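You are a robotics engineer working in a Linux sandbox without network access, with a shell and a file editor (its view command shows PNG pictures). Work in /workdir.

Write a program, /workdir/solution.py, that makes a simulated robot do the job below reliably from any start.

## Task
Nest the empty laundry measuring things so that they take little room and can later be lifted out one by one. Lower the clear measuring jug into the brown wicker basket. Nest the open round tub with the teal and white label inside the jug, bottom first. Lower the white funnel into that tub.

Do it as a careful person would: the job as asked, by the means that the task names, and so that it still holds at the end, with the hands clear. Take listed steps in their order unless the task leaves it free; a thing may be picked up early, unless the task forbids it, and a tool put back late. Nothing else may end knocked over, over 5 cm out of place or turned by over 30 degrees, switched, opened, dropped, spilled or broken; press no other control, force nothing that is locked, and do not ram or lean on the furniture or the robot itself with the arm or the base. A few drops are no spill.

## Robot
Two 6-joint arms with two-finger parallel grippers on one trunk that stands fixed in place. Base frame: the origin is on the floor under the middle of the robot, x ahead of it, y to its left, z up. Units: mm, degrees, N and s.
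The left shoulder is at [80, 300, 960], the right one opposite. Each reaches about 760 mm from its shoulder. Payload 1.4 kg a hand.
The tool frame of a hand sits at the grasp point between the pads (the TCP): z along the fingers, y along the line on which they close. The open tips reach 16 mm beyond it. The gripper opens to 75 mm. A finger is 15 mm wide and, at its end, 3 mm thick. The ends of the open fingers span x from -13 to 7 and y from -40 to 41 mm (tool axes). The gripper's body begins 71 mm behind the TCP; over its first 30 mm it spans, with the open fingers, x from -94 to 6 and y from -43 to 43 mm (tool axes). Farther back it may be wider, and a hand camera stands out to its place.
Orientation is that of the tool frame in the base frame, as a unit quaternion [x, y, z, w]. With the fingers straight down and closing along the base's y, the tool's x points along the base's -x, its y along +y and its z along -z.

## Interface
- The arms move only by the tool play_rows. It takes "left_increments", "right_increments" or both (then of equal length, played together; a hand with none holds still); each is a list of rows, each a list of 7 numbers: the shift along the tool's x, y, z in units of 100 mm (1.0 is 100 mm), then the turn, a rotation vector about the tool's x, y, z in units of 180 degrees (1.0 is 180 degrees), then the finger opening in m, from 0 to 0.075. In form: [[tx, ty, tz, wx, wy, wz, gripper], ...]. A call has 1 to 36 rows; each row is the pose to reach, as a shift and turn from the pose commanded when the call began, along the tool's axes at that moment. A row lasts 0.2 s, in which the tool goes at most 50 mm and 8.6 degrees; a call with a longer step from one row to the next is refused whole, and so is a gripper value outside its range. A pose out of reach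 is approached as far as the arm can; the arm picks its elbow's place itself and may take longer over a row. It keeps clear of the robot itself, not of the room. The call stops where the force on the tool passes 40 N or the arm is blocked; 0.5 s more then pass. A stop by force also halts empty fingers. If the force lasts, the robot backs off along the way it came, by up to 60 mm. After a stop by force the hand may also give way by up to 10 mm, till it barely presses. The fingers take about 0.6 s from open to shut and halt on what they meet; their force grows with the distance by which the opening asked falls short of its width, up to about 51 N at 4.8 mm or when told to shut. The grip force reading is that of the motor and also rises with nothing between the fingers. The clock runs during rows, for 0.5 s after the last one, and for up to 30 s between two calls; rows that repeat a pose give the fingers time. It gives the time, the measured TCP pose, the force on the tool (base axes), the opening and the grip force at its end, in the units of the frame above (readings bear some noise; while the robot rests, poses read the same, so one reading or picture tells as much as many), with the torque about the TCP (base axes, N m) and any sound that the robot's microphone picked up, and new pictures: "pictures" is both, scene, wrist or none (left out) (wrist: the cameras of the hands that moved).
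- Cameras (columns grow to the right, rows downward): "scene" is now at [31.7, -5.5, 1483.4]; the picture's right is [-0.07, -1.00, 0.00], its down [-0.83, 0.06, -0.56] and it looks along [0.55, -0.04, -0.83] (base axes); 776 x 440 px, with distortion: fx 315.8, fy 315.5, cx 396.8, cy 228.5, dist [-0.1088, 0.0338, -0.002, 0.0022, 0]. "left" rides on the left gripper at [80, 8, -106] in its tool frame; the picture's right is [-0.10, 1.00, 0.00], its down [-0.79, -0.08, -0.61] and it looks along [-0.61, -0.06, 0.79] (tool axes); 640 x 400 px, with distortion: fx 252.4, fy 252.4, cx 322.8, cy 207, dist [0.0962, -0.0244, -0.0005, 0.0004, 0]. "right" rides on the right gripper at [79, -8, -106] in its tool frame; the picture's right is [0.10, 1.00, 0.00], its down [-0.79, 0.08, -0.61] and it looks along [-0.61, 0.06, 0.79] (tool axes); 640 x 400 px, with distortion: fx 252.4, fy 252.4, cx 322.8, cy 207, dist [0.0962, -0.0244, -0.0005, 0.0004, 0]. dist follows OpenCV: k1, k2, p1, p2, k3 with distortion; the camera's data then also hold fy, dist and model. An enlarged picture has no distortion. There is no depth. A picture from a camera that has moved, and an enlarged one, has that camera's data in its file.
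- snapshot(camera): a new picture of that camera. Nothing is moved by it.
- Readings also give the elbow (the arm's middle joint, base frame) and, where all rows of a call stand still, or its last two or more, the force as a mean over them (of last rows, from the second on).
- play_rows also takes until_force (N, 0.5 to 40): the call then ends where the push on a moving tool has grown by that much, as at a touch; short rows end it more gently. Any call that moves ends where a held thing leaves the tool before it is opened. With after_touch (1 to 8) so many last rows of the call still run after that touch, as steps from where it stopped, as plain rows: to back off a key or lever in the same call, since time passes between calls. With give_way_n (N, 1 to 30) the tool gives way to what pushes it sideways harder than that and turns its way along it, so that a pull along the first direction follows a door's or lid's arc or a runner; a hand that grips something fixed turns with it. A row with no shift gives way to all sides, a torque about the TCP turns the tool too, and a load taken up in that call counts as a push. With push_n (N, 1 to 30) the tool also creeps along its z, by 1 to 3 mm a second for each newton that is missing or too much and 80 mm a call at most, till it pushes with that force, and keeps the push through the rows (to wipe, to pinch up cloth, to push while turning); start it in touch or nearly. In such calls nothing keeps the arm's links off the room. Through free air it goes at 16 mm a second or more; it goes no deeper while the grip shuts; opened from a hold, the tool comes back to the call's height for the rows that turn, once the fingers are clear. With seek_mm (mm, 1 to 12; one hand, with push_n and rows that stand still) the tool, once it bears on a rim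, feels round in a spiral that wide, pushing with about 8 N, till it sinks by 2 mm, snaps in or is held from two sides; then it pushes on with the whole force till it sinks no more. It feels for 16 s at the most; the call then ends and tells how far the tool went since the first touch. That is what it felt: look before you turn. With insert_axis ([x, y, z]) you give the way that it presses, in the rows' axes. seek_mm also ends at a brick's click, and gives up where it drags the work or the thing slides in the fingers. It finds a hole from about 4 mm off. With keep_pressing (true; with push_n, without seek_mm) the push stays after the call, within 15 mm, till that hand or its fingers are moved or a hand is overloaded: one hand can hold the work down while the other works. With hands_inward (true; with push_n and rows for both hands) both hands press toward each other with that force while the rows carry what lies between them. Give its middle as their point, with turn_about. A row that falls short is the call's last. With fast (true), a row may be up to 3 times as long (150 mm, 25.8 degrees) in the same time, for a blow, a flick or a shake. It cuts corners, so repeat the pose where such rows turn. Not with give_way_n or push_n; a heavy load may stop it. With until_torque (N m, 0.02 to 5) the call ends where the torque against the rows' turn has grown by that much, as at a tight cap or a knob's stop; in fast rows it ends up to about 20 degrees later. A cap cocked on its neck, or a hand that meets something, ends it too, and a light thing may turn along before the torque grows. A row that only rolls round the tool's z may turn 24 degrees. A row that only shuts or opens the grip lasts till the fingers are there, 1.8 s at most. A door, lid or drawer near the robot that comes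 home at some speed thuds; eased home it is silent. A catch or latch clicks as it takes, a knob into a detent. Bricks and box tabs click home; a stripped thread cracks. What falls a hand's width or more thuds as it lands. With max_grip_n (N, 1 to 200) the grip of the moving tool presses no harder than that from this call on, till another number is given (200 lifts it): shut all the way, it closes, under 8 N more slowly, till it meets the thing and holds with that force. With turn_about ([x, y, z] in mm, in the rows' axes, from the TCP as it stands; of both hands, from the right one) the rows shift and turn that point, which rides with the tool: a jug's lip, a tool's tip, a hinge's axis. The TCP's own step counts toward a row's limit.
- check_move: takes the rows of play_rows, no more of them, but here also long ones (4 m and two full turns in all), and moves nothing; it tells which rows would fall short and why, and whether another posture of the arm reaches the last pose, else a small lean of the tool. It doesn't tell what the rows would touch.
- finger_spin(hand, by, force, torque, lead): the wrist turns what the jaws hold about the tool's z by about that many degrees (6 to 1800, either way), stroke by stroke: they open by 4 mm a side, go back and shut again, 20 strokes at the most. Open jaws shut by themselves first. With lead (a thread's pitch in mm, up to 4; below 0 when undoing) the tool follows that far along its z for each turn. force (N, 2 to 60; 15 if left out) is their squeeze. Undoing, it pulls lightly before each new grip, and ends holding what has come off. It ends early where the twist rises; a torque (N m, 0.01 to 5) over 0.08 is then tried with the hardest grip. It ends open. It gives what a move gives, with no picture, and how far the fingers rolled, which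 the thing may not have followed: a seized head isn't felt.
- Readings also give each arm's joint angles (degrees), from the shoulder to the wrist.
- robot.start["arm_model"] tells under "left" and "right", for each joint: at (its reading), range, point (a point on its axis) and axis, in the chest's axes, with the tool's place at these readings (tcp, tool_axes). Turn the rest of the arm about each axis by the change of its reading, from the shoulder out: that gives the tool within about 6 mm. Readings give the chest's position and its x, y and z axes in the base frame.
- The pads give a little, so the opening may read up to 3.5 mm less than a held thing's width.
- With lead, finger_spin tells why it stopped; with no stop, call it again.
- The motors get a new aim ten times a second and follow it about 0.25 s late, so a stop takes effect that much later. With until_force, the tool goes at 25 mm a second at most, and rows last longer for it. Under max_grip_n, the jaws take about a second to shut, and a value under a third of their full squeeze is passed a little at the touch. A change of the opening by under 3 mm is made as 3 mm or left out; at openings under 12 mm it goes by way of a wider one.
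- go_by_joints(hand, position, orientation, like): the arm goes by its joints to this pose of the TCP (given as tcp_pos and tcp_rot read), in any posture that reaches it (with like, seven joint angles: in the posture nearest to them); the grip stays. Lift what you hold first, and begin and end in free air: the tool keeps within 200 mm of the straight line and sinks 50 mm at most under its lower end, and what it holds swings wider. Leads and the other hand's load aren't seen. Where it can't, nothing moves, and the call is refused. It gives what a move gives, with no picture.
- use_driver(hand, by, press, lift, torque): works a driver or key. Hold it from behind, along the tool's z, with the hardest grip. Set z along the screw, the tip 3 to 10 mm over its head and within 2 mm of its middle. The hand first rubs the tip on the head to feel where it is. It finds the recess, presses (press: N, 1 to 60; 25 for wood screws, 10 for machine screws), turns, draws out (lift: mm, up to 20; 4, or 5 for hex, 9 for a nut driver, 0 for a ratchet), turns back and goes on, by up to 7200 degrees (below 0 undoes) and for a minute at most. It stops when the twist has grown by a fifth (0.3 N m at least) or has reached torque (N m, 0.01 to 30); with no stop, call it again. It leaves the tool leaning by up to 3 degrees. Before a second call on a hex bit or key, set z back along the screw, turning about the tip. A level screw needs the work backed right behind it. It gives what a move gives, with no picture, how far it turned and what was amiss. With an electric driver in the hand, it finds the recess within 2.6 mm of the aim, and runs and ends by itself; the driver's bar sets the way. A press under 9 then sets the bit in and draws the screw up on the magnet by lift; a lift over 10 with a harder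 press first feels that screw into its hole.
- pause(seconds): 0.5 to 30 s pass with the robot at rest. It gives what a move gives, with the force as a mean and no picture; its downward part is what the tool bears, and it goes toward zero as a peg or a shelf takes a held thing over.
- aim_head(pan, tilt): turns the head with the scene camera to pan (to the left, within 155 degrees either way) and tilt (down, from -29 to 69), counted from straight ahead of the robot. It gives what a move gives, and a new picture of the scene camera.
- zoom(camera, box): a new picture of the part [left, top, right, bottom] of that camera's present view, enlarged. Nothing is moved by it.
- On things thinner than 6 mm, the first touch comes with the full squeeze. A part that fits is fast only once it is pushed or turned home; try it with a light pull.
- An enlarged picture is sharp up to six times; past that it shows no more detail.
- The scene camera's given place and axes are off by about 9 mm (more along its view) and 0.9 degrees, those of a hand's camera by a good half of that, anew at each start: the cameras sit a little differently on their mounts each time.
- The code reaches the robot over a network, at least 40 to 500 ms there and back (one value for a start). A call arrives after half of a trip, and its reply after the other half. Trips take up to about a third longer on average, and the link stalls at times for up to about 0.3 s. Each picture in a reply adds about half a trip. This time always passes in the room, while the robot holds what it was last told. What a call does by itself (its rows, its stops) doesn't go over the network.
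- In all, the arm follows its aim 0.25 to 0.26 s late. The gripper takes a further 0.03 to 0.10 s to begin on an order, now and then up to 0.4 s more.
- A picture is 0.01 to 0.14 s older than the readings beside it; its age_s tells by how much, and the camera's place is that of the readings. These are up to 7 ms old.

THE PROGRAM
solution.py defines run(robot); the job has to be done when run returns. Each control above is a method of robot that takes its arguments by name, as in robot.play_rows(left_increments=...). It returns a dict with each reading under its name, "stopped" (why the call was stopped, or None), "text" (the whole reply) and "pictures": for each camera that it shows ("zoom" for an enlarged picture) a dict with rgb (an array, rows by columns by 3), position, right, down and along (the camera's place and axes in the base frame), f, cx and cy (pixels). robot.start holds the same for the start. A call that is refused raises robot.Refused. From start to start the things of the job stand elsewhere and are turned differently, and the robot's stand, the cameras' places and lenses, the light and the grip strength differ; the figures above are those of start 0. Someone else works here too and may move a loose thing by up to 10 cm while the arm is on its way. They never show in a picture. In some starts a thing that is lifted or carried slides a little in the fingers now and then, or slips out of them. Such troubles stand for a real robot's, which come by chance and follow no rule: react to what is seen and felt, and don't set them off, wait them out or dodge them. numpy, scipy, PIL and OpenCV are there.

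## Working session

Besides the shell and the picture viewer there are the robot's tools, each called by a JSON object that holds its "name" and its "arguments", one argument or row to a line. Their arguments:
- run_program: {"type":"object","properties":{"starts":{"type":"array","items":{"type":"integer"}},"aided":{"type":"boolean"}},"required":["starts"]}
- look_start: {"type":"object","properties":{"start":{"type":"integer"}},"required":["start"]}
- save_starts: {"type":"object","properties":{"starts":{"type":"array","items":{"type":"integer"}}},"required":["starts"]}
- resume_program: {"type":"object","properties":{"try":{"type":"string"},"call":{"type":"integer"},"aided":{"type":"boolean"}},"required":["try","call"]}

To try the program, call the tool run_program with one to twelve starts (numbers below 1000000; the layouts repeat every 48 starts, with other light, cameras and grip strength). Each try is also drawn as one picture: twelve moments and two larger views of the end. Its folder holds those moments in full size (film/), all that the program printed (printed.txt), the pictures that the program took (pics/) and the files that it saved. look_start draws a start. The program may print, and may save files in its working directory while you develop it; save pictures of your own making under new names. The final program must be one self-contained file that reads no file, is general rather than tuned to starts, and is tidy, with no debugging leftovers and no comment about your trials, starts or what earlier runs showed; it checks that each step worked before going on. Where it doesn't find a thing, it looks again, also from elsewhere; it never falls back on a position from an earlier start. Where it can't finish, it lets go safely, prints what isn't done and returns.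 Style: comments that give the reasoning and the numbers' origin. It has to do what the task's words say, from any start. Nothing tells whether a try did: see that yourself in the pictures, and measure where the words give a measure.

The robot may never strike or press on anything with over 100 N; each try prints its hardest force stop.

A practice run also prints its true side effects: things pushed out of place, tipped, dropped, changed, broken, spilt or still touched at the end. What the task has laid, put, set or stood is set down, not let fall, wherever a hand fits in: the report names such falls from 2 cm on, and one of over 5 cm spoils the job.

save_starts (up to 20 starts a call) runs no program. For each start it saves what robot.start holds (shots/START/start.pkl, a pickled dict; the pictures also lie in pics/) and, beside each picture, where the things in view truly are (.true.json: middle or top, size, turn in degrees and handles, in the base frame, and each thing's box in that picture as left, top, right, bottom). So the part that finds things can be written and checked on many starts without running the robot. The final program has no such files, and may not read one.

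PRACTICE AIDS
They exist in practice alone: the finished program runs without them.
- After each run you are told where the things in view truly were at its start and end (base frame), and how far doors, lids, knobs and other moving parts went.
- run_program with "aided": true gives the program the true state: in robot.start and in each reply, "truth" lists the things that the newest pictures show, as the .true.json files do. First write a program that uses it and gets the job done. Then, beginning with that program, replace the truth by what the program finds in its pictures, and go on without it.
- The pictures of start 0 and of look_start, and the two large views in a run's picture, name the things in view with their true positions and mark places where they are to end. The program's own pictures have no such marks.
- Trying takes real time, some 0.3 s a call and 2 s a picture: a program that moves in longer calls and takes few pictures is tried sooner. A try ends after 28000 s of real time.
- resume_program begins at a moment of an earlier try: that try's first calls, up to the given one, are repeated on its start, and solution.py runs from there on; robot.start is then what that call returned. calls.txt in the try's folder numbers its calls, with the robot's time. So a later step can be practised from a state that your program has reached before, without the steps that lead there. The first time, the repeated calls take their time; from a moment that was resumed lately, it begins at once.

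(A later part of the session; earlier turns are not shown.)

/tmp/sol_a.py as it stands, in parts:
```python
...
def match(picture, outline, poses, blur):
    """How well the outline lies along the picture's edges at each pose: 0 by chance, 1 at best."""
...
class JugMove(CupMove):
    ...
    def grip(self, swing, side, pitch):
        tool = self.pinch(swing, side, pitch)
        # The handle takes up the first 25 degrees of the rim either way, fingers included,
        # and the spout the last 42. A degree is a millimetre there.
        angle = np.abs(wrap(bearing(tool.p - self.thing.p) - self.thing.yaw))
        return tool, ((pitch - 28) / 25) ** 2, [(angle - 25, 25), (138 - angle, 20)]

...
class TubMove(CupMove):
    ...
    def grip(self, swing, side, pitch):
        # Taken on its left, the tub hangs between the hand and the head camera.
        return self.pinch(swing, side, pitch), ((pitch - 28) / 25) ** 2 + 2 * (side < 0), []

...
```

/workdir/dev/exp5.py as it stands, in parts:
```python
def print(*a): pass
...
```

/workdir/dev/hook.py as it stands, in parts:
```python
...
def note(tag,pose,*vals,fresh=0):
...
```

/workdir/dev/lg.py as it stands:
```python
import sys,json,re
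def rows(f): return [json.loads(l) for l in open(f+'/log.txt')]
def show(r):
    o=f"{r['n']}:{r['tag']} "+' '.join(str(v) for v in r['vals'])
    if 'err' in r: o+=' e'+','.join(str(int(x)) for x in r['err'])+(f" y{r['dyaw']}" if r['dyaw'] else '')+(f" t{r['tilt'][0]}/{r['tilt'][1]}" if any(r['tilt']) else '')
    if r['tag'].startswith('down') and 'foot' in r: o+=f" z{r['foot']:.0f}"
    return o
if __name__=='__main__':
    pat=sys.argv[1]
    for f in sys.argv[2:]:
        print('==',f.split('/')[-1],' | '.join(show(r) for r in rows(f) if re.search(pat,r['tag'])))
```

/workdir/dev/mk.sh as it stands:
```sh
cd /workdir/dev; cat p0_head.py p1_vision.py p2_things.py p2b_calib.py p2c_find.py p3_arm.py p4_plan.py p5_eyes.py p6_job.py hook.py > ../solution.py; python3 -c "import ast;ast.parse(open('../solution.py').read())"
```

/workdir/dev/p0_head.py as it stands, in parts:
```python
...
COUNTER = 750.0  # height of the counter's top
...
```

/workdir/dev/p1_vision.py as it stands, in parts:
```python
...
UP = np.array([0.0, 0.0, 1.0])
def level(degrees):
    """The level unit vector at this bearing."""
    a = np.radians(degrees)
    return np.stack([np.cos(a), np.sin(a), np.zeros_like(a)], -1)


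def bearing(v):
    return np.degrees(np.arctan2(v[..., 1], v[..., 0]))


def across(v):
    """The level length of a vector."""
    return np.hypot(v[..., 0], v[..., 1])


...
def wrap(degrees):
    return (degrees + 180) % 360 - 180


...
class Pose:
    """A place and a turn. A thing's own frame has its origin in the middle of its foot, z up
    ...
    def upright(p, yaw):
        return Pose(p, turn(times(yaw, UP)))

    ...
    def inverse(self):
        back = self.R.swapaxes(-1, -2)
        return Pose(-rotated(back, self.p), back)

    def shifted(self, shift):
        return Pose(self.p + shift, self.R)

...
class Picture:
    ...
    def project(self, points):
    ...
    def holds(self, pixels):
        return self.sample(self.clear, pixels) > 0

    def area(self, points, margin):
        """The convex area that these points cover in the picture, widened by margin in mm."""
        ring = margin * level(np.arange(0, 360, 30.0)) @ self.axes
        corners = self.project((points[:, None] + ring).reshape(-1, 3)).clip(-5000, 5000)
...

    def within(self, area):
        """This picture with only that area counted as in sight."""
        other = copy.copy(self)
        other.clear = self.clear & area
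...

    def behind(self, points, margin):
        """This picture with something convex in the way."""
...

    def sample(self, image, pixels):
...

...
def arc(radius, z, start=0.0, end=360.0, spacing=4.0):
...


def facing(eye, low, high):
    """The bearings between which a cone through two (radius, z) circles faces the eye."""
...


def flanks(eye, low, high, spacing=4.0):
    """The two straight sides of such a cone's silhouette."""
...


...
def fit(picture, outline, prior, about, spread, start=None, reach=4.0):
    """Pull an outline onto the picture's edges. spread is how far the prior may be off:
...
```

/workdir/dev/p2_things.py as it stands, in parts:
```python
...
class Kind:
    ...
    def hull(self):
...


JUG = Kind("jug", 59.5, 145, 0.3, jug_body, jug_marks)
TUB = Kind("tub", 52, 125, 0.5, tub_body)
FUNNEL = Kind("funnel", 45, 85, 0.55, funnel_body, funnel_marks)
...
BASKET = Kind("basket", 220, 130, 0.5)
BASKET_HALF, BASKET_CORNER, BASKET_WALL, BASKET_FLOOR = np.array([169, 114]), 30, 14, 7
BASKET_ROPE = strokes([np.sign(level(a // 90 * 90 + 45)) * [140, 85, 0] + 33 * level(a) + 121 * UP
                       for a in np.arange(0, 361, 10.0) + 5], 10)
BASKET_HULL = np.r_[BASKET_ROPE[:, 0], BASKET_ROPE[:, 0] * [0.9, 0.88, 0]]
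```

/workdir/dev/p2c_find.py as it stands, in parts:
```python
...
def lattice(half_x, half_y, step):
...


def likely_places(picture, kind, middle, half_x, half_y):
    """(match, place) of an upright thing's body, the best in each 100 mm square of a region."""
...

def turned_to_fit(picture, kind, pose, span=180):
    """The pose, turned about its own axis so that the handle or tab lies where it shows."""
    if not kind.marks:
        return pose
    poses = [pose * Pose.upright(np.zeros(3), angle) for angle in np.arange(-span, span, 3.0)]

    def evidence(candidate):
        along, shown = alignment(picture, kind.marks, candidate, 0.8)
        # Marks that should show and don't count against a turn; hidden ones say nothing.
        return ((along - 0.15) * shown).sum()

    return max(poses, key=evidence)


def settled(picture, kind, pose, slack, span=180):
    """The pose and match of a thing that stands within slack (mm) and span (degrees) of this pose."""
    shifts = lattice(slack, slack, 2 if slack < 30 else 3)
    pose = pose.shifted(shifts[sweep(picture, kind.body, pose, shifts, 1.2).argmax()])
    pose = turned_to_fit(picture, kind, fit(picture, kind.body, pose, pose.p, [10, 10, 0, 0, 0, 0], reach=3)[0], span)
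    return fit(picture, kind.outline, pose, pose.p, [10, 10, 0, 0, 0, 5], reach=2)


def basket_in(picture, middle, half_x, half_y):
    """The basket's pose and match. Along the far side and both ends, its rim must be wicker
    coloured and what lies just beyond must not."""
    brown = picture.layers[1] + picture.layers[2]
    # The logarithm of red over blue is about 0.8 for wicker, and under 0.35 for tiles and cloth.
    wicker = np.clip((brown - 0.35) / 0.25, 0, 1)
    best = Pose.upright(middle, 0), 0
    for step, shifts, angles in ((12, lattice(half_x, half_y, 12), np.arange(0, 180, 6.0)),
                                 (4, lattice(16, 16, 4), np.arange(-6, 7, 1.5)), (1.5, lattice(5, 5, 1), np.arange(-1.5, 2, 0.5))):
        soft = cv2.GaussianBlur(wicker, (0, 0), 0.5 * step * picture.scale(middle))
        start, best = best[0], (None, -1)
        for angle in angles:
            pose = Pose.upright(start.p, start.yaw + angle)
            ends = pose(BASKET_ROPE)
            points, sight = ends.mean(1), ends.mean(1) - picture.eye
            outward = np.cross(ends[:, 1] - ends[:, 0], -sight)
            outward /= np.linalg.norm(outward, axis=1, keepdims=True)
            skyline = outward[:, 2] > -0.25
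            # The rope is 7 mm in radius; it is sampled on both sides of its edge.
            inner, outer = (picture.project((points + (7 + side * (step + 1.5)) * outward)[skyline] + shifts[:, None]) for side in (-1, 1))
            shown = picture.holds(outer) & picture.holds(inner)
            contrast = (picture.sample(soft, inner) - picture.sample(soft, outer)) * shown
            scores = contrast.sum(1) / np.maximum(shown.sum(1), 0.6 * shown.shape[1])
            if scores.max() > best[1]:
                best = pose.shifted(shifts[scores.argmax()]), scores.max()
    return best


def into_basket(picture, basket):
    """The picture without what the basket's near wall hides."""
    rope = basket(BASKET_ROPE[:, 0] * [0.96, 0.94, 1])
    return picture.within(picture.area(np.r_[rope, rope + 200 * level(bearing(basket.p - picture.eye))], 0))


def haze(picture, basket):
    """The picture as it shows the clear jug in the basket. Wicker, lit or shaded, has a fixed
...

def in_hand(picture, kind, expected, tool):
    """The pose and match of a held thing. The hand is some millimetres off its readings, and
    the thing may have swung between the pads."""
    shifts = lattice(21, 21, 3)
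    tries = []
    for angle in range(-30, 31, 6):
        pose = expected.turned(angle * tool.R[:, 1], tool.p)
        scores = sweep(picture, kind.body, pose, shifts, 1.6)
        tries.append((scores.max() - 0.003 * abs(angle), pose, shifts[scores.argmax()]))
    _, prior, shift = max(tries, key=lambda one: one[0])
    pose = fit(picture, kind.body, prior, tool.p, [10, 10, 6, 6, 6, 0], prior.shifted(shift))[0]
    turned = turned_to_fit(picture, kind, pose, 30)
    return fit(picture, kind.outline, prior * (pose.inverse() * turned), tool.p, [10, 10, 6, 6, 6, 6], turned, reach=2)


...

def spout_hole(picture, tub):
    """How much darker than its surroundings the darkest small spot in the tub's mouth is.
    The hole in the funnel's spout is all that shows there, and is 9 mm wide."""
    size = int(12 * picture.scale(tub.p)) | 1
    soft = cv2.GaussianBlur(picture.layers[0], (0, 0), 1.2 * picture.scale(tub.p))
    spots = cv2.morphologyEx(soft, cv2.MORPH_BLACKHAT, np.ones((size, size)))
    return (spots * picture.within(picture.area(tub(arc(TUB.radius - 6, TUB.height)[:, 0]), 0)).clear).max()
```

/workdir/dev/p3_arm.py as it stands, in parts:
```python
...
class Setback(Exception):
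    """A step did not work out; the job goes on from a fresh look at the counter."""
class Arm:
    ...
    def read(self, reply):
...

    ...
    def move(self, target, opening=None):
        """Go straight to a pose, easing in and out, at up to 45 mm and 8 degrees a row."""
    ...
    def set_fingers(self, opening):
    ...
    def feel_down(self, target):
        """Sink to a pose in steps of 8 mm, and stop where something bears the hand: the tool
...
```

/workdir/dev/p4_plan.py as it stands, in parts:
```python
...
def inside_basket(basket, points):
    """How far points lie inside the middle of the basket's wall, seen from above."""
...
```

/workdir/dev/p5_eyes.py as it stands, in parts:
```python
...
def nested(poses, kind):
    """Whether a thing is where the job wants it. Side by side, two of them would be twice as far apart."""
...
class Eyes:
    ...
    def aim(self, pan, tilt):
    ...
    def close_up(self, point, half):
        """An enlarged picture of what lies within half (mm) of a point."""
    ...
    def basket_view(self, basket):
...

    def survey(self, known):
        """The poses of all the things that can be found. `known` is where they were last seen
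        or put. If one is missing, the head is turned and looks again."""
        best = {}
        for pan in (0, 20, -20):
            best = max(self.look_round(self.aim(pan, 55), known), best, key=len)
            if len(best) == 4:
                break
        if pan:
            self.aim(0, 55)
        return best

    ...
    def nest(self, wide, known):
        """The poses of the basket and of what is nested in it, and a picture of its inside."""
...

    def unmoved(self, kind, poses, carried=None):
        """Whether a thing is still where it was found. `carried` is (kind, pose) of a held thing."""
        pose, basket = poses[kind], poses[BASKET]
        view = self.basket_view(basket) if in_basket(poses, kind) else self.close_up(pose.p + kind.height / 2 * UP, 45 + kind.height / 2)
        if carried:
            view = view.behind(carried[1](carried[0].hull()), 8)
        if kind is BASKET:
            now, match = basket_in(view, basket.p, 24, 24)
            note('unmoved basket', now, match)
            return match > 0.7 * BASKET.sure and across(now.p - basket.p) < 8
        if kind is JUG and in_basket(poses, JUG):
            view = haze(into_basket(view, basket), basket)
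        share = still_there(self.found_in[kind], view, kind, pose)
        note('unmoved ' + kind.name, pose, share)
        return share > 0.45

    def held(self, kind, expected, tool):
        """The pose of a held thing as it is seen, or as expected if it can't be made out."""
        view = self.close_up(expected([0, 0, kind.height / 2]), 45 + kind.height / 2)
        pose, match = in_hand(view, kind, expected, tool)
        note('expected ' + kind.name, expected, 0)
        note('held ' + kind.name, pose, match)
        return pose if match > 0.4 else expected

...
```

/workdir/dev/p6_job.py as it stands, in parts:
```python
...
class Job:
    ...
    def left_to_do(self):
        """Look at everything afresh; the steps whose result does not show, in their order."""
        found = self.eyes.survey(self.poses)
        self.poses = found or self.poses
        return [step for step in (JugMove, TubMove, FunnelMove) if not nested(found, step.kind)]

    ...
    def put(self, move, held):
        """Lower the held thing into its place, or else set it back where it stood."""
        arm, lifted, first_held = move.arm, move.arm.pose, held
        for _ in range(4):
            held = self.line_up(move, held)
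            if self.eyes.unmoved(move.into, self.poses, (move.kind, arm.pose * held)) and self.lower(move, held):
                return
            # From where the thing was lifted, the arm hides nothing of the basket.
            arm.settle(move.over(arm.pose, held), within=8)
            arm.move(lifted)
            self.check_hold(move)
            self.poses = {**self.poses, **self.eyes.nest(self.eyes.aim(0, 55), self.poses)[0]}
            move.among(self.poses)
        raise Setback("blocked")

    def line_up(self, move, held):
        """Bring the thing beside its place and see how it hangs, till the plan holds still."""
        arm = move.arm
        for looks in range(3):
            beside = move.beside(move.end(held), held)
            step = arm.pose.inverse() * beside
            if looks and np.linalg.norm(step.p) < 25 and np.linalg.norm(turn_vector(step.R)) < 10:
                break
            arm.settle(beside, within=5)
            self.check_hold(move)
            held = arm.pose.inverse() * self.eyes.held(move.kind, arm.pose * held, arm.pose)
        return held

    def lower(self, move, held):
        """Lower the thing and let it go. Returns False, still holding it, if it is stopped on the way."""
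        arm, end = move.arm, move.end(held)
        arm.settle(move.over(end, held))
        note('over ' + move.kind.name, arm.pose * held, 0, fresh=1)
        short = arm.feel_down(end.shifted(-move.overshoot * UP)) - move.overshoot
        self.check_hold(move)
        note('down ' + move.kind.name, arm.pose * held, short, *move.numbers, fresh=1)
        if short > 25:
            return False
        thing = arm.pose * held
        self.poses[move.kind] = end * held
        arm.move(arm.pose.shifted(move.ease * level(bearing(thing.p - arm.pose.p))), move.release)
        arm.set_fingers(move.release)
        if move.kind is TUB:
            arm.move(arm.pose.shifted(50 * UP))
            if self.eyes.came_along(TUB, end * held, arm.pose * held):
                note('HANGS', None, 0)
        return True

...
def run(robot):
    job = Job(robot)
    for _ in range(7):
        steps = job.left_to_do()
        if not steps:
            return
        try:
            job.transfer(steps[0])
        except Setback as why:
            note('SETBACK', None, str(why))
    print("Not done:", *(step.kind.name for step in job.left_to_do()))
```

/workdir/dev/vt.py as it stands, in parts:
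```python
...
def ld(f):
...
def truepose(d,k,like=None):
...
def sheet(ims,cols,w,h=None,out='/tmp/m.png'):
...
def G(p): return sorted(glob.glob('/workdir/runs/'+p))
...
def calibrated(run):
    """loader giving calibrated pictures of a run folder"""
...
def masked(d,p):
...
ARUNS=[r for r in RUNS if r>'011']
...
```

View /tmp/m.png

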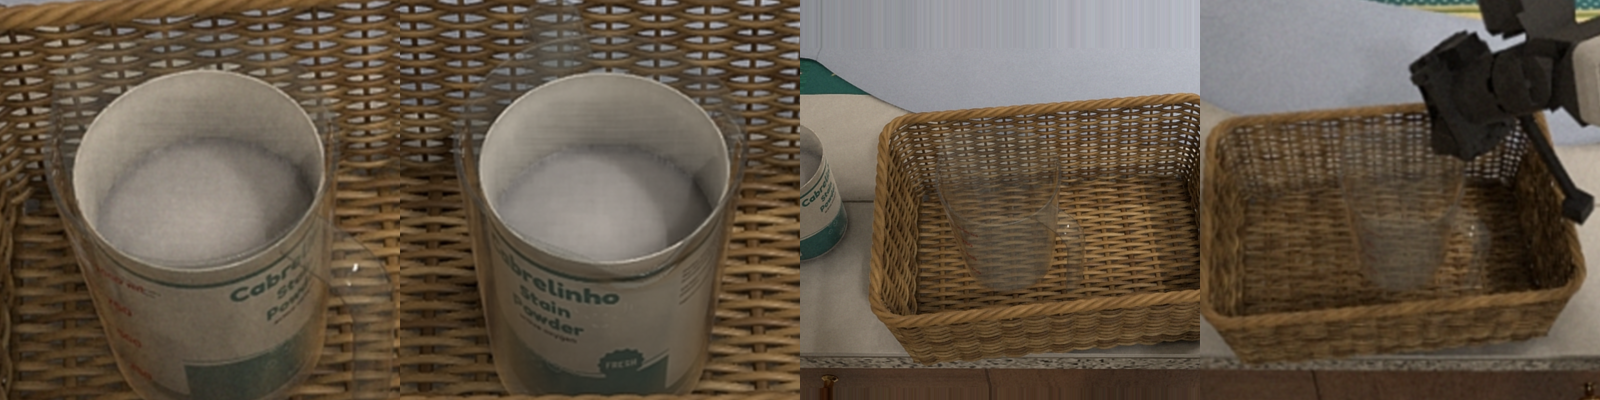

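```bash
cd /workdir/dev && cat >> vt.py <<'E'
def basket_views(runs=None):
    """(run, file, d, inside picture, basket pose) for each survey's basket close-up"""
    import json
    for r in runs or ARUNS:
        L=calibrated(r); fs=G(r+'/*z_basket.pkl')
        if not fs:
            ns=[x['n'] for x in map(json.loads,open(f'/workdir/runs/{r}/log.txt')) if x['tag']=='basket']
            fs=[G(r+f'/{n:03d}_*.pkl')[0] for n in ns[:5]]
        for f in fs:
            d,p=ld(f); 
            main=ld(G(r+'/*head.pkl')[-1])[1]
            if np.linalg.norm(p.eye-main.eye)>3: continue
            d,p=L(f); B=truepose(d,BASKET)
            yield r,f,d,into_basket(masked(d,p),B),B
E
cat > t16.py <<'E'
from vt import *
ims=[]; seen=set()
for r,f,d,p,B in basket_views():
    J=truepose(d,JUG); T=truepose(d,TUB)
    if not (755<J.p[2]<760) or T.p[2]>755 or r in seen: continue
    seen.add(r)
    h=haze(p,B); g=cv2.GaussianBlur(h.layers[1]/1.5,(0,0),2)
    im=np.clip((g+0.05)*900,0,255).astype(np.uint8)*(p.clear); im=np.dstack([im]*3)
    ims.append(np.vstack([p.rgb.astype(np.uint8)[20:400,130:650],im[20:400,130:650]]))
sheet(ims[:10],5,340)
E
python3 t16.py
```

```text
(no output)
```

View /tmp/m.png

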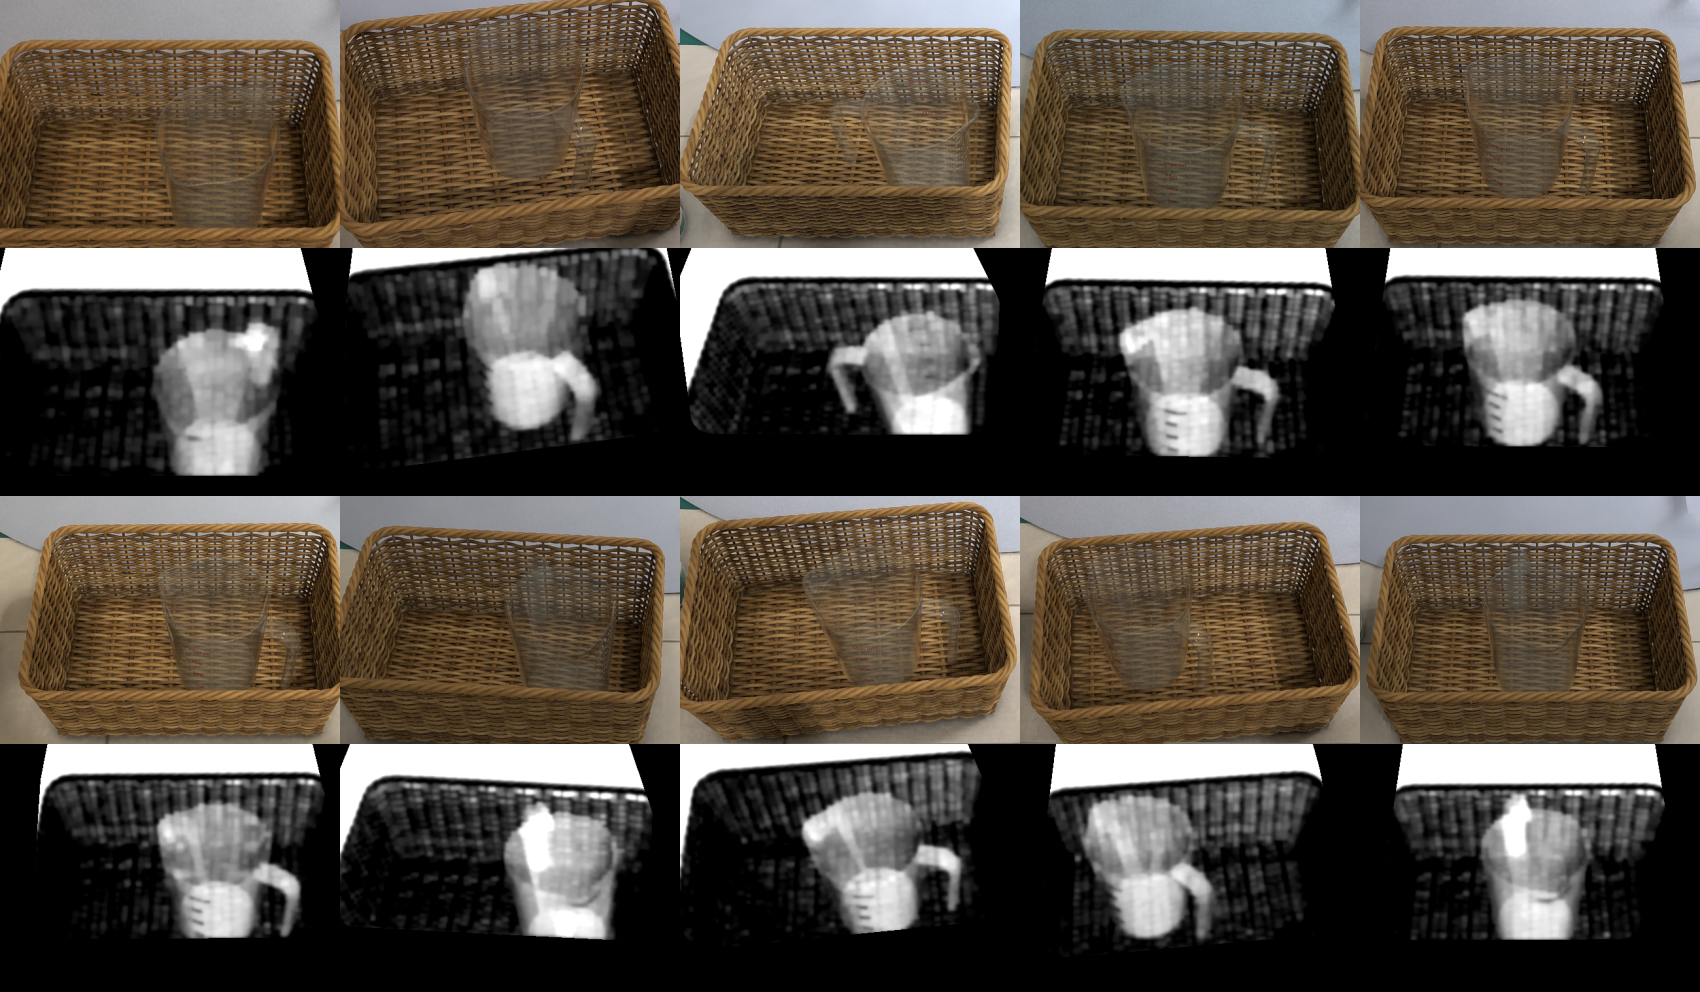

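```bash
cd /workdir/dev && python3 - <<'E'
s=open('p2c_find.py').read()
a=s.index('def basket_in'); b=s.index('def into_basket')
s=s[:a]+'''def contrast(picture, image, ends, shifts, inner, outer):
    """How much brighter an image is inside a contour than outside, at many shifts. The strokes
    run anticlockwise as seen, and the image is read so many mm to their right."""
    points = ends.mean(1)
    right = np.cross(ends[:, 1] - ends[:, 0], picture.eye - points)
    right /= np.linalg.norm(right, axis=1, keepdims=True)
    inner, outer = (picture.project(points + distance * right + shifts[:, None]) for distance in (inner, outer))
    shown = picture.holds(inner) & picture.holds(outer)
    steps = (picture.sample(image, inner) - picture.sample(image, outer)).clip(-1, 1)
    return (steps * shown).sum(1) / np.maximum(shown.sum(1), 0.6 * shown.shape[1])


def basket_in(picture, middle, half_x, half_y):
    """The basket's pose and match. Along the far side and both ends, its rim must be wicker
    coloured and what lies just beyond must not."""
    brown = picture.layers[1] + picture.layers[2]
    # The logarithm of red over blue is about 0.8 for wicker, and under 0.35 for tiles and cloth.
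    wicker = np.clip((brown - 0.35) / 0.25, 0, 1)
    best = Pose.upright(middle, 0), 0
    for step, shifts, angles in ((12, lattice(half_x, half_y, 12), np.arange(0, 180, 6.0)),
                                 (4, lattice(16, 16, 4), np.arange(-6, 7, 1.5)),
                                 (1.5, lattice(5, 5, 1), np.arange(-1.5, 2, 0.5))):
        soft = cv2.GaussianBlur(wicker, (0, 0), 0.5 * step * picture.scale(middle))
        start, best = best[0], (None, -2)
        for angle in angles:
            pose = Pose.upright(start.p, start.yaw + angle)
            rope = pose(BASKET_ROPE)
            skyline = np.abs(wrap(bearing(rope[:, 1] - rope[:, 0]) - bearing(rope[:, 0] - picture.eye) + 90)) > 68
            scores = contrast(picture, soft, rope[skyline], shifts, 5.5 - step, 8.5 + step)  # the rope's radius is 7 mm
            if scores.max() > best[1]:
                best = pose.shifted(shifts[scores.argmax()]), scores.max()
    return best


'''+s[b:]
a=s.index('def in_hand')
s=s[:a]+'''def jug_in_basket(picture, basket):
    """The pose and match of the jug, from a picture of its haze. Its turn is not made out."""
    picture = picture.within(picture.area(basket(BASKET_ROPE[:, 0]), 0))
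    low, high = (48, 3), (59, 144)
    place = basket.p + BASKET_FLOOR * UP
    for step, shifts in ((8, lattice(112, 56, 6) @ basket.R.T), (4, lattice(12, 12, 2)), (2.5, lattice(4, 4, 1))):
        left, right = facing(picture.eye - place, low, high)
        sides = flanks(picture.eye - place, low, high)
        half = len(sides) // 2
        # Its thick foot is hazier than the rest, and so shows all round.
        contour = np.concatenate([arc(*high, right, left + 360), sides[:half, ::-1], arc(*low), sides[half:]])
        soft = cv2.GaussianBlur(picture.layers[1] / 0.15, (0, 0), 0.5 * step * picture.scale(place))
        scores = contrast(picture, soft, contour + place, shifts, -step, step)
        place = place + shifts[scores.argmax()]
    return Pose.upright(place, 0), scores.max()


'''+s[a:]
a=s.index('def spout_hole')
s=s[:a]+'''def spout_hole(picture, tub):
    """How much darker than everything round it the darkest spot in the tub's mouth is. The
    9 mm hole in the funnel's spout is what shows of the funnel there."""
    scale = picture.scale(tub.p)
    soft = cv2.GaussianBlur(picture.layers[0], (0, 0), 0.8 * scale)
    round_it = [np.maximum(*(np.roll(soft, np.rint(radius * scale * way[:2]).astype(int), (0, 1)) for radius in (5, 7.5)))
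                for way in level(np.arange(0, 360, 30.0))]
    mouth = picture.within(picture.area(tub(arc(TUB.radius - 4, TUB.height)[:, 0]), 0)).clear
    return ((np.min(round_it, 0) - soft) * mouth).max()
'''
open('p2c_find.py','w').write(s)
E
cat > t16.py <<'E'
from vt import *
for r,f,d,p,B in basket_views():
    J=truepose(d,JUG); T=truepose(d,TUB); F=truepose(d,FUNNEL); jin=755<J.p[2]<760; tin=758<T.p[2]<770; fin=tin and across(F.p-T.p)<60
    if '014_start54' in r and int(f.split('/')[-1][:3])>10: continue
    o=f"{r[-2:]} {'J'*int(jin)+'T'*int(tin)+'F'*int(fin):3s}"
    Q,m=basket_in(ld(f)[1] if 0 else masked(d,calibrated(r)(f)[1]),B.p+[8,8,0],24,24); o+=f' b{m:.2f} {across(Q.p-B.p):.0f}'
    c=[x for x in likely_places(p,TUB,B.p+9*UP,100,100) if inside_basket(B,x[1])>40]; s,pl=max(c,key=lambda x:x[0]); Q,m=settled(p,TUB,Pose.upright(pl,0),12)
    o+=f' tub {s:.2f} {m:.2f}'
    if tin: o+=f' {(Q.p-T.p)[:2].round()} hole {spout_hole(p,Q):.2f}'; p=p.behind(Q(TUB.hull()),3)
    Q,m=jug_in_basket(haze(p,B),B); o+=f' jug {m:.2f}'
    if jin: o+=f' {(Q.p-J.p)[:2].round()}'
    print(o)
E
python3 t16.py
```

```text
49     b1.00 1 tub 0.20 0.15 jug 0.13
49     b1.00 1 tub 0.22 0.17 jug 0.13
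49 J   b1.00 1 tub 0.41 0.36 jug 0.48 [ 4. -1.]
49 J   b1.00 1 tub 0.40 0.34 jug 0.49 [ 4. -2.]
49     b0.11 25 tub 0.11 0.02 jug 0.11
49     b0.19 27 tub 0.11 0.10 jug 0.14
49     b0.19 28 tub 0.10 0.09 jug 0.15
49     b0.13 30 tub 0.10 0.09 jug 0.15
50     b0.99 1 tub 0.24 0.08 jug 0.13
50 J   b0.99 1 tub 0.34 0.28 jug 0.36 [ 1. -6.]
50 J   b0.99 1 tub 0.37 0.29 jug 0.37 [1. 2.]
50 J   b0.99 1 tub 0.38 0.31 jug 0.38 [1. 2.]
50 JT  b0.99 1 tub 0.71 0.75 [ 2. -1.] hole 0.18 jug 0.41 [7. 1.]
50 JTF b0.99 1 tub 0.70 0.74 [ 2. -1.] hole 0.81 jug 0.40 [7. 1.]
50 JTF b0.99 2 tub 0.70 0.75 [ 2. -2.] hole 0.78 jug 0.41 [5. 0.]
50 JTF b0.99 2 tub 0.70 0.75 [ 2. -2.] hole 0.77 jug 0.41 [5. 0.]
51     b0.98 0 tub 0.20 0.14 jug 0.15
51 J   b0.98 0 tub 0.41 0.39 jug 0.57 [5. 2.]
51 JT  b0.98 0 tub 0.86 0.86 [ 2. -1.] hole 0.11 jug 0.36 [ 6. -3.]
51 JTF b0.97 0 tub 0.88 0.88 [ 3. -1.] hole 0.62 jug 0.38 [ 4. -3.]
53     b0.97 0 tub 0.20 0.15 jug 0.15
53 J   b0.97 0 tub 0.38 0.30 jug 0.51 [ 2. -3.]
53 J   b0.97 0 tub 0.39 0.30 jug 0.51 [ 2. -3.]
56     b0.98 1 tub 0.21 0.13 jug 0.14
56     b0.98 1 tub 0.22 0.16 jug 0.14
56 J   b0.98 1 tub 0.39 0.30 jug 0.50 [ 1. -2.]
56 JT  b0.98 1 tub 0.79 0.79 [ 2. -2.] hole 0.11 jug 0.41 [6. 1.]
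56 JTF b0.98 1 tub 0.77 0.78 [ 2. -2.] hole 0.75 jug 0.41 [8. 3.]
58     b1.00 1 tub 0.26 0.19 jug 0.14
58 J   b1.00 1 tub 0.37 0.30 jug 0.49 [ 2. -0.]
58 JT  b1.00 1 tub 0.79 0.81 [ 3. -1.] hole 0.12 jug 0.28 [ 27. -59.]
58 JTF b1.00 1 tub 0.80 0.79 [ 3. -1.] hole 1.18 jug 0.32 [ 26. -57.]
66     b0.99 1 tub 0.18 0.19 jug 0.13
66 J   b0.99 1 tub 0.45 0.38 jug 0.67 [ 3. -1.]
66 JT  b0.99 1 tub 0.86 0.86 [ 2. -1.] hole 0.27 jug 0.43 [4. 2.]
66 JTF b0.99 1 tub 0.85 0.85 [ 3. -1.] hole 0.52 jug 0.45 [ 2. -2.]
73     b0.99 1 tub 0.24 0.12 jug 0.15
73     b0.99 1 tub 0.23 0.11 jug 0.15
73 J   b0.99 1 tub 0.35 0.31 jug 0.45 [2. 0.]
73 JT  b0.99 1 tub 0.75 0.75 [ 2. -1.] hole 0.12 jug 0.27 [ 33. -60.]
73 JTF b0.99 1 tub 0.78 0.75 [ 1. -2.] hole 0.82 jug 0.27 [ 33. -57.]
48     b0.99 1 tub 0.22 0.18 jug 0.10
48 J   b0.99 1 tub 0.33 0.31 jug 0.45 [ 1. -1.]
48 JT  b0.99 1 tub 0.71 0.71 [ 2. -1.] hole 0.14 jug 0.43 [10.  5.]
52     b0.98 2 tub 0.21 0.16 jug 0.17
52 J   b0.98 2 tub 0.47 0.38 jug 0.53 [ 3. -4.]
52 JT  b0.98 2 tub 0.81 0.88 [ 3. -1.] hole 0.07 jug 0.45 [6. 1.]
54     b0.97 0 tub 0.25 0.18 jug 0.15
```

```bash
cd /workdir/dev && cat > t17.py <<'E'
from vt import *
E=[]
for r,f,d,p,B in basket_views():
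    J=truepose(d,JUG); T=truepose(d,TUB); jin=755<J.p[2]<760; tin=758<T.p[2]<770
    if not jin or tin or B.p[2]<740 or '014_start54' in r: continue
    h=haze(p,B); Q,m=jug_in_basket(h,B); W=fit(h,JUG.body,Pose.upright(Q.p,J.yaw),Q.p,[5,5,0,0,0,0],reach=3)[0]; V=settled(h,JUG,Q,6)[0]
    E.append(np.r_[(Q.p-J.p)[:2],(W.p-J.p)[:2],(V.p-J.p)[:2]]); print(r[-2:],E[-1].round(1),round(wrap(V.yaw-J.yaw)))
print(np.mean(E,0).round(1),np.std(E,0).round(1))
E
python3 t17.py
```

```text
49 [ 3.7 -0.9  3.5 -2.3  2.6 -2.2] -127
49 [ 3.7 -1.9  3.5 -2.3  2.5 -2.2] -127
50 [ 1.  -6.   0.1 -0.5  0.6 -0.7] 2
50 [ 1.   1.9  1.  -0.3  0.7 -0.3] 132
50 [ 1.   1.9  1.1 -0.4  1.5 -1.2] -1
51 [4.6 1.9 2.3 1.  2.5 0.2] -1
53 [ 2.1 -3.2  1.8  0.8  2.   0.2] 2
53 [ 2.1 -3.2  1.8  0.8  1.9  0.2] 2
56 [ 1.4 -2.3  1.5  0.1  1.4 -0.1] 2
58 [ 2.  -0.2  1.6 -1.7  1.4 -1.6] 1
66 [ 3.2 -1.3  3.8  0.1  3.8 -0.2] -1
73 [ 1.8  0.3  0.7 -0.6  1.1 -2.4] 1
48 [ 0.8 -1.1  1.2  0.3  1.4  0.1] -3
52 [ 3.5 -4.1  2.1 -1.3  0.7 -1.3] -2
[ 2.3 -1.3  1.9 -0.5  1.7 -0.8] [1.2 2.3 1.1 1.1 0.9 0.9]
```

```bash
cd /workdir/dev && python3 - <<'E'
s=open('p2c_find.py').read()
s=s.replace("    return Pose.upright(place, 0), scores.max()\n","    return settled(picture, JUG, Pose.upright(place, 0), 6)[0], scores.max()\n").replace(" Its turn is not made out.","")
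s=s.replace('''    picture = picture.within(picture.area(basket(BASKET_ROPE[:, 0]), 0))
''','''    wicker = picture.within(picture.area(basket(BASKET_ROPE[:, 0]), 0))
''').replace("scores = contrast(picture, soft, contour + place","scores = contrast(wicker, soft, contour + place")
s=s.replace("def turned_to_fit(picture, kind, pose, span=180)","def turned_to_fit(picture, kind, pose, span)")
s=s.replace('''def settled(picture, kind, pose, slack, span=180):
    """The pose and match of a thing that stands within slack (mm) and span (degrees) of this pose."""
    shifts = lattice(slack, slack, 2 if slack < 30 else 3)''','''def settled(picture, kind, pose, slack):
    """The pose and match of a thing that stands within slack (mm) of this pose."""
    shifts = lattice(slack, slack, 2)''').replace("reach=3)[0], span)","reach=3)[0], 180)")
open('p2c_find.py','w').write(s)

s=open('p5_eyes.py').read()
a=s.index("    def survey"); b=s.index("    def unmoved")
s=s[:a]+'''    def view_of(self, kind, pose):
        return self.close_up(pose([0, 0, kind.height / 2]), 45 + kind.height / 2)

    def survey(self):
        """The poses of all the things that can be found. If one is missing, the head is turned
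        and looks again."""
        best = {}
        for pan in (0, 20, -20):
            best = max(best, self.look_round(pan), key=len)
            if len(best) == 4:
                break
        if pan:
            self.aim(0, 55)
        return best

    def look_round(self, pan):
        poses, tiles = self.basket_with_contents(pan), []
        for kind in (TUB, FUNNEL, JUG):  # the faintest last, when the others' places are ruled out
            if poses and kind not in poses:
                tiles = tiles or [self.close_up(np.array([510, y, COUNTER + 50]), 240) for y in (-330, 330)]
                self.look_on_counter(kind, tiles, poses)
        return poses

    def basket_with_contents(self, pan=0):
        rough = basket_in(self.aim(pan, 55), np.array([550, 0, COUNTER]), 180, 500)[0]
        view = self.basket_view(rough)
        basket, match = basket_in(view, rough.p, 24, 24)
        note('basket', basket, match)
        if match < BASKET.sure:
            return {}
        poses, inside = {BASKET: basket}, into_basket(view, basket)
        places = [found for found in likely_places(inside, TUB, basket.p + (BASKET_FLOOR + 4) * UP, 100, 100)
                  if inside_basket(basket, found[1]) > 40]
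        tub, match = settled(inside, TUB, Pose.upright(max(places, key=lambda found: found[0])[1], 0), 12)
        note('nested tub', tub, match)
        if match > TUB.sure:
            poses[TUB], self.found_in[TUB] = tub, inside
            note('hole', None, spout_hole(inside, tub))
            if spout_hole(inside, tub) > 0.38:
                poses[FUNNEL] = tub
            inside = inside.behind(tub(TUB.hull()), 3)
        self.found_in[JUG] = haze(inside, basket)
        jug, match = jug_in_basket(self.found_in[JUG], basket)
        note('nested jug', jug, match)
        if match > 0.27 and (TUB not in poses or across(jug.p - tub.p) > 100):
            poses[JUG] = jug
        elif TUB in poses:
            poses[JUG] = tub.shifted(-4 * UP)  # round the tub, the jug hardly shows
        return poses

    def look_on_counter(self, kind, tiles, poses):
        basket = poses[BASKET]
        taken = [pose.p for other, pose in poses.items() if other is not BASKET]
        places = [(match, place) for tile in tiles
                  for match, place in likely_places(tile.behind(basket(BASKET_HULL), 8), kind, np.array([550, 0, COUNTER]), 200, 700)
                  if inside_basket(basket, place) < -35 and all(across(place - other) > 80 for other in taken)]
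        for _, place in sorted(places, key=lambda found: -found[0])[:2]:
            view = self.view_of(kind, Pose.upright(place, 0)).behind(basket(BASKET_HULL), 8)
            pose, match = settled(view, kind, Pose.upright(place, 0), 12)
            note('counter ' + kind.name, pose, match, _)
            if match > kind.sure:
                poses[kind], self.found_in[kind] = pose, view
                return

'''+s[b:]
s=s.replace("self.close_up(pose.p + kind.height / 2 * UP, 45 + kind.height / 2)","self.view_of(kind, pose)")
s=s.replace("view = self.close_up(expected([0, 0, kind.height / 2]), 45 + kind.height / 2)\n        pose, match = in_hand(view,","pose, match = in_hand(self.view_of(kind, expected),")
open('p5_eyes.py','w').write(s)

s=open('p6_job.py').read()
s=s.replace('''        found = self.eyes.survey(self.poses)
        self.poses = found or self.poses
        return [step for step in (JugMove, TubMove, FunnelMove) if not nested(found, step.kind)]''','''        self.poses = self.eyes.survey()
        return [step for step in (JugMove, TubMove, FunnelMove) if not nested(self.poses, step.kind)]''')
s=s.replace("self.eyes.nest(self.eyes.aim(0, 55), self.poses)[0]","self.eyes.basket_with_contents()")
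s=s.replace('''        raise Setback("blocked")
''','''        arm.feel_down(move.grip.shifted(-10 * UP))
        arm.set_fingers(move.release)
        raise Setback(f"the {move.kind.name} does not go into the {move.into.name}")
''').replace("arm, lifted, first_held = move.arm, move.arm.pose, held","arm, lifted = move.arm, move.arm.pose")
s=s.replace('''            held = arm.pose.inverse() * self.eyes.held(''','''            if move.kind is JUG:  # too faint to be measured so, and the basket has room to spare
                break
            held = arm.pose.inverse() * self.eyes.held(''')
s=s.replace("        thing = arm.pose * held\n        self.poses[move.kind] = end * held\n","        thing = arm.pose * held\n")
s=s.replace('''            note('SETBACK', None, str(why))
''','''            note('SETBACK', None, str(why))
            if 'found' in str(why): return
''')
open('p6_job.py','w').write(s)
E
sh mk.sh
```

```text
(no output)
```

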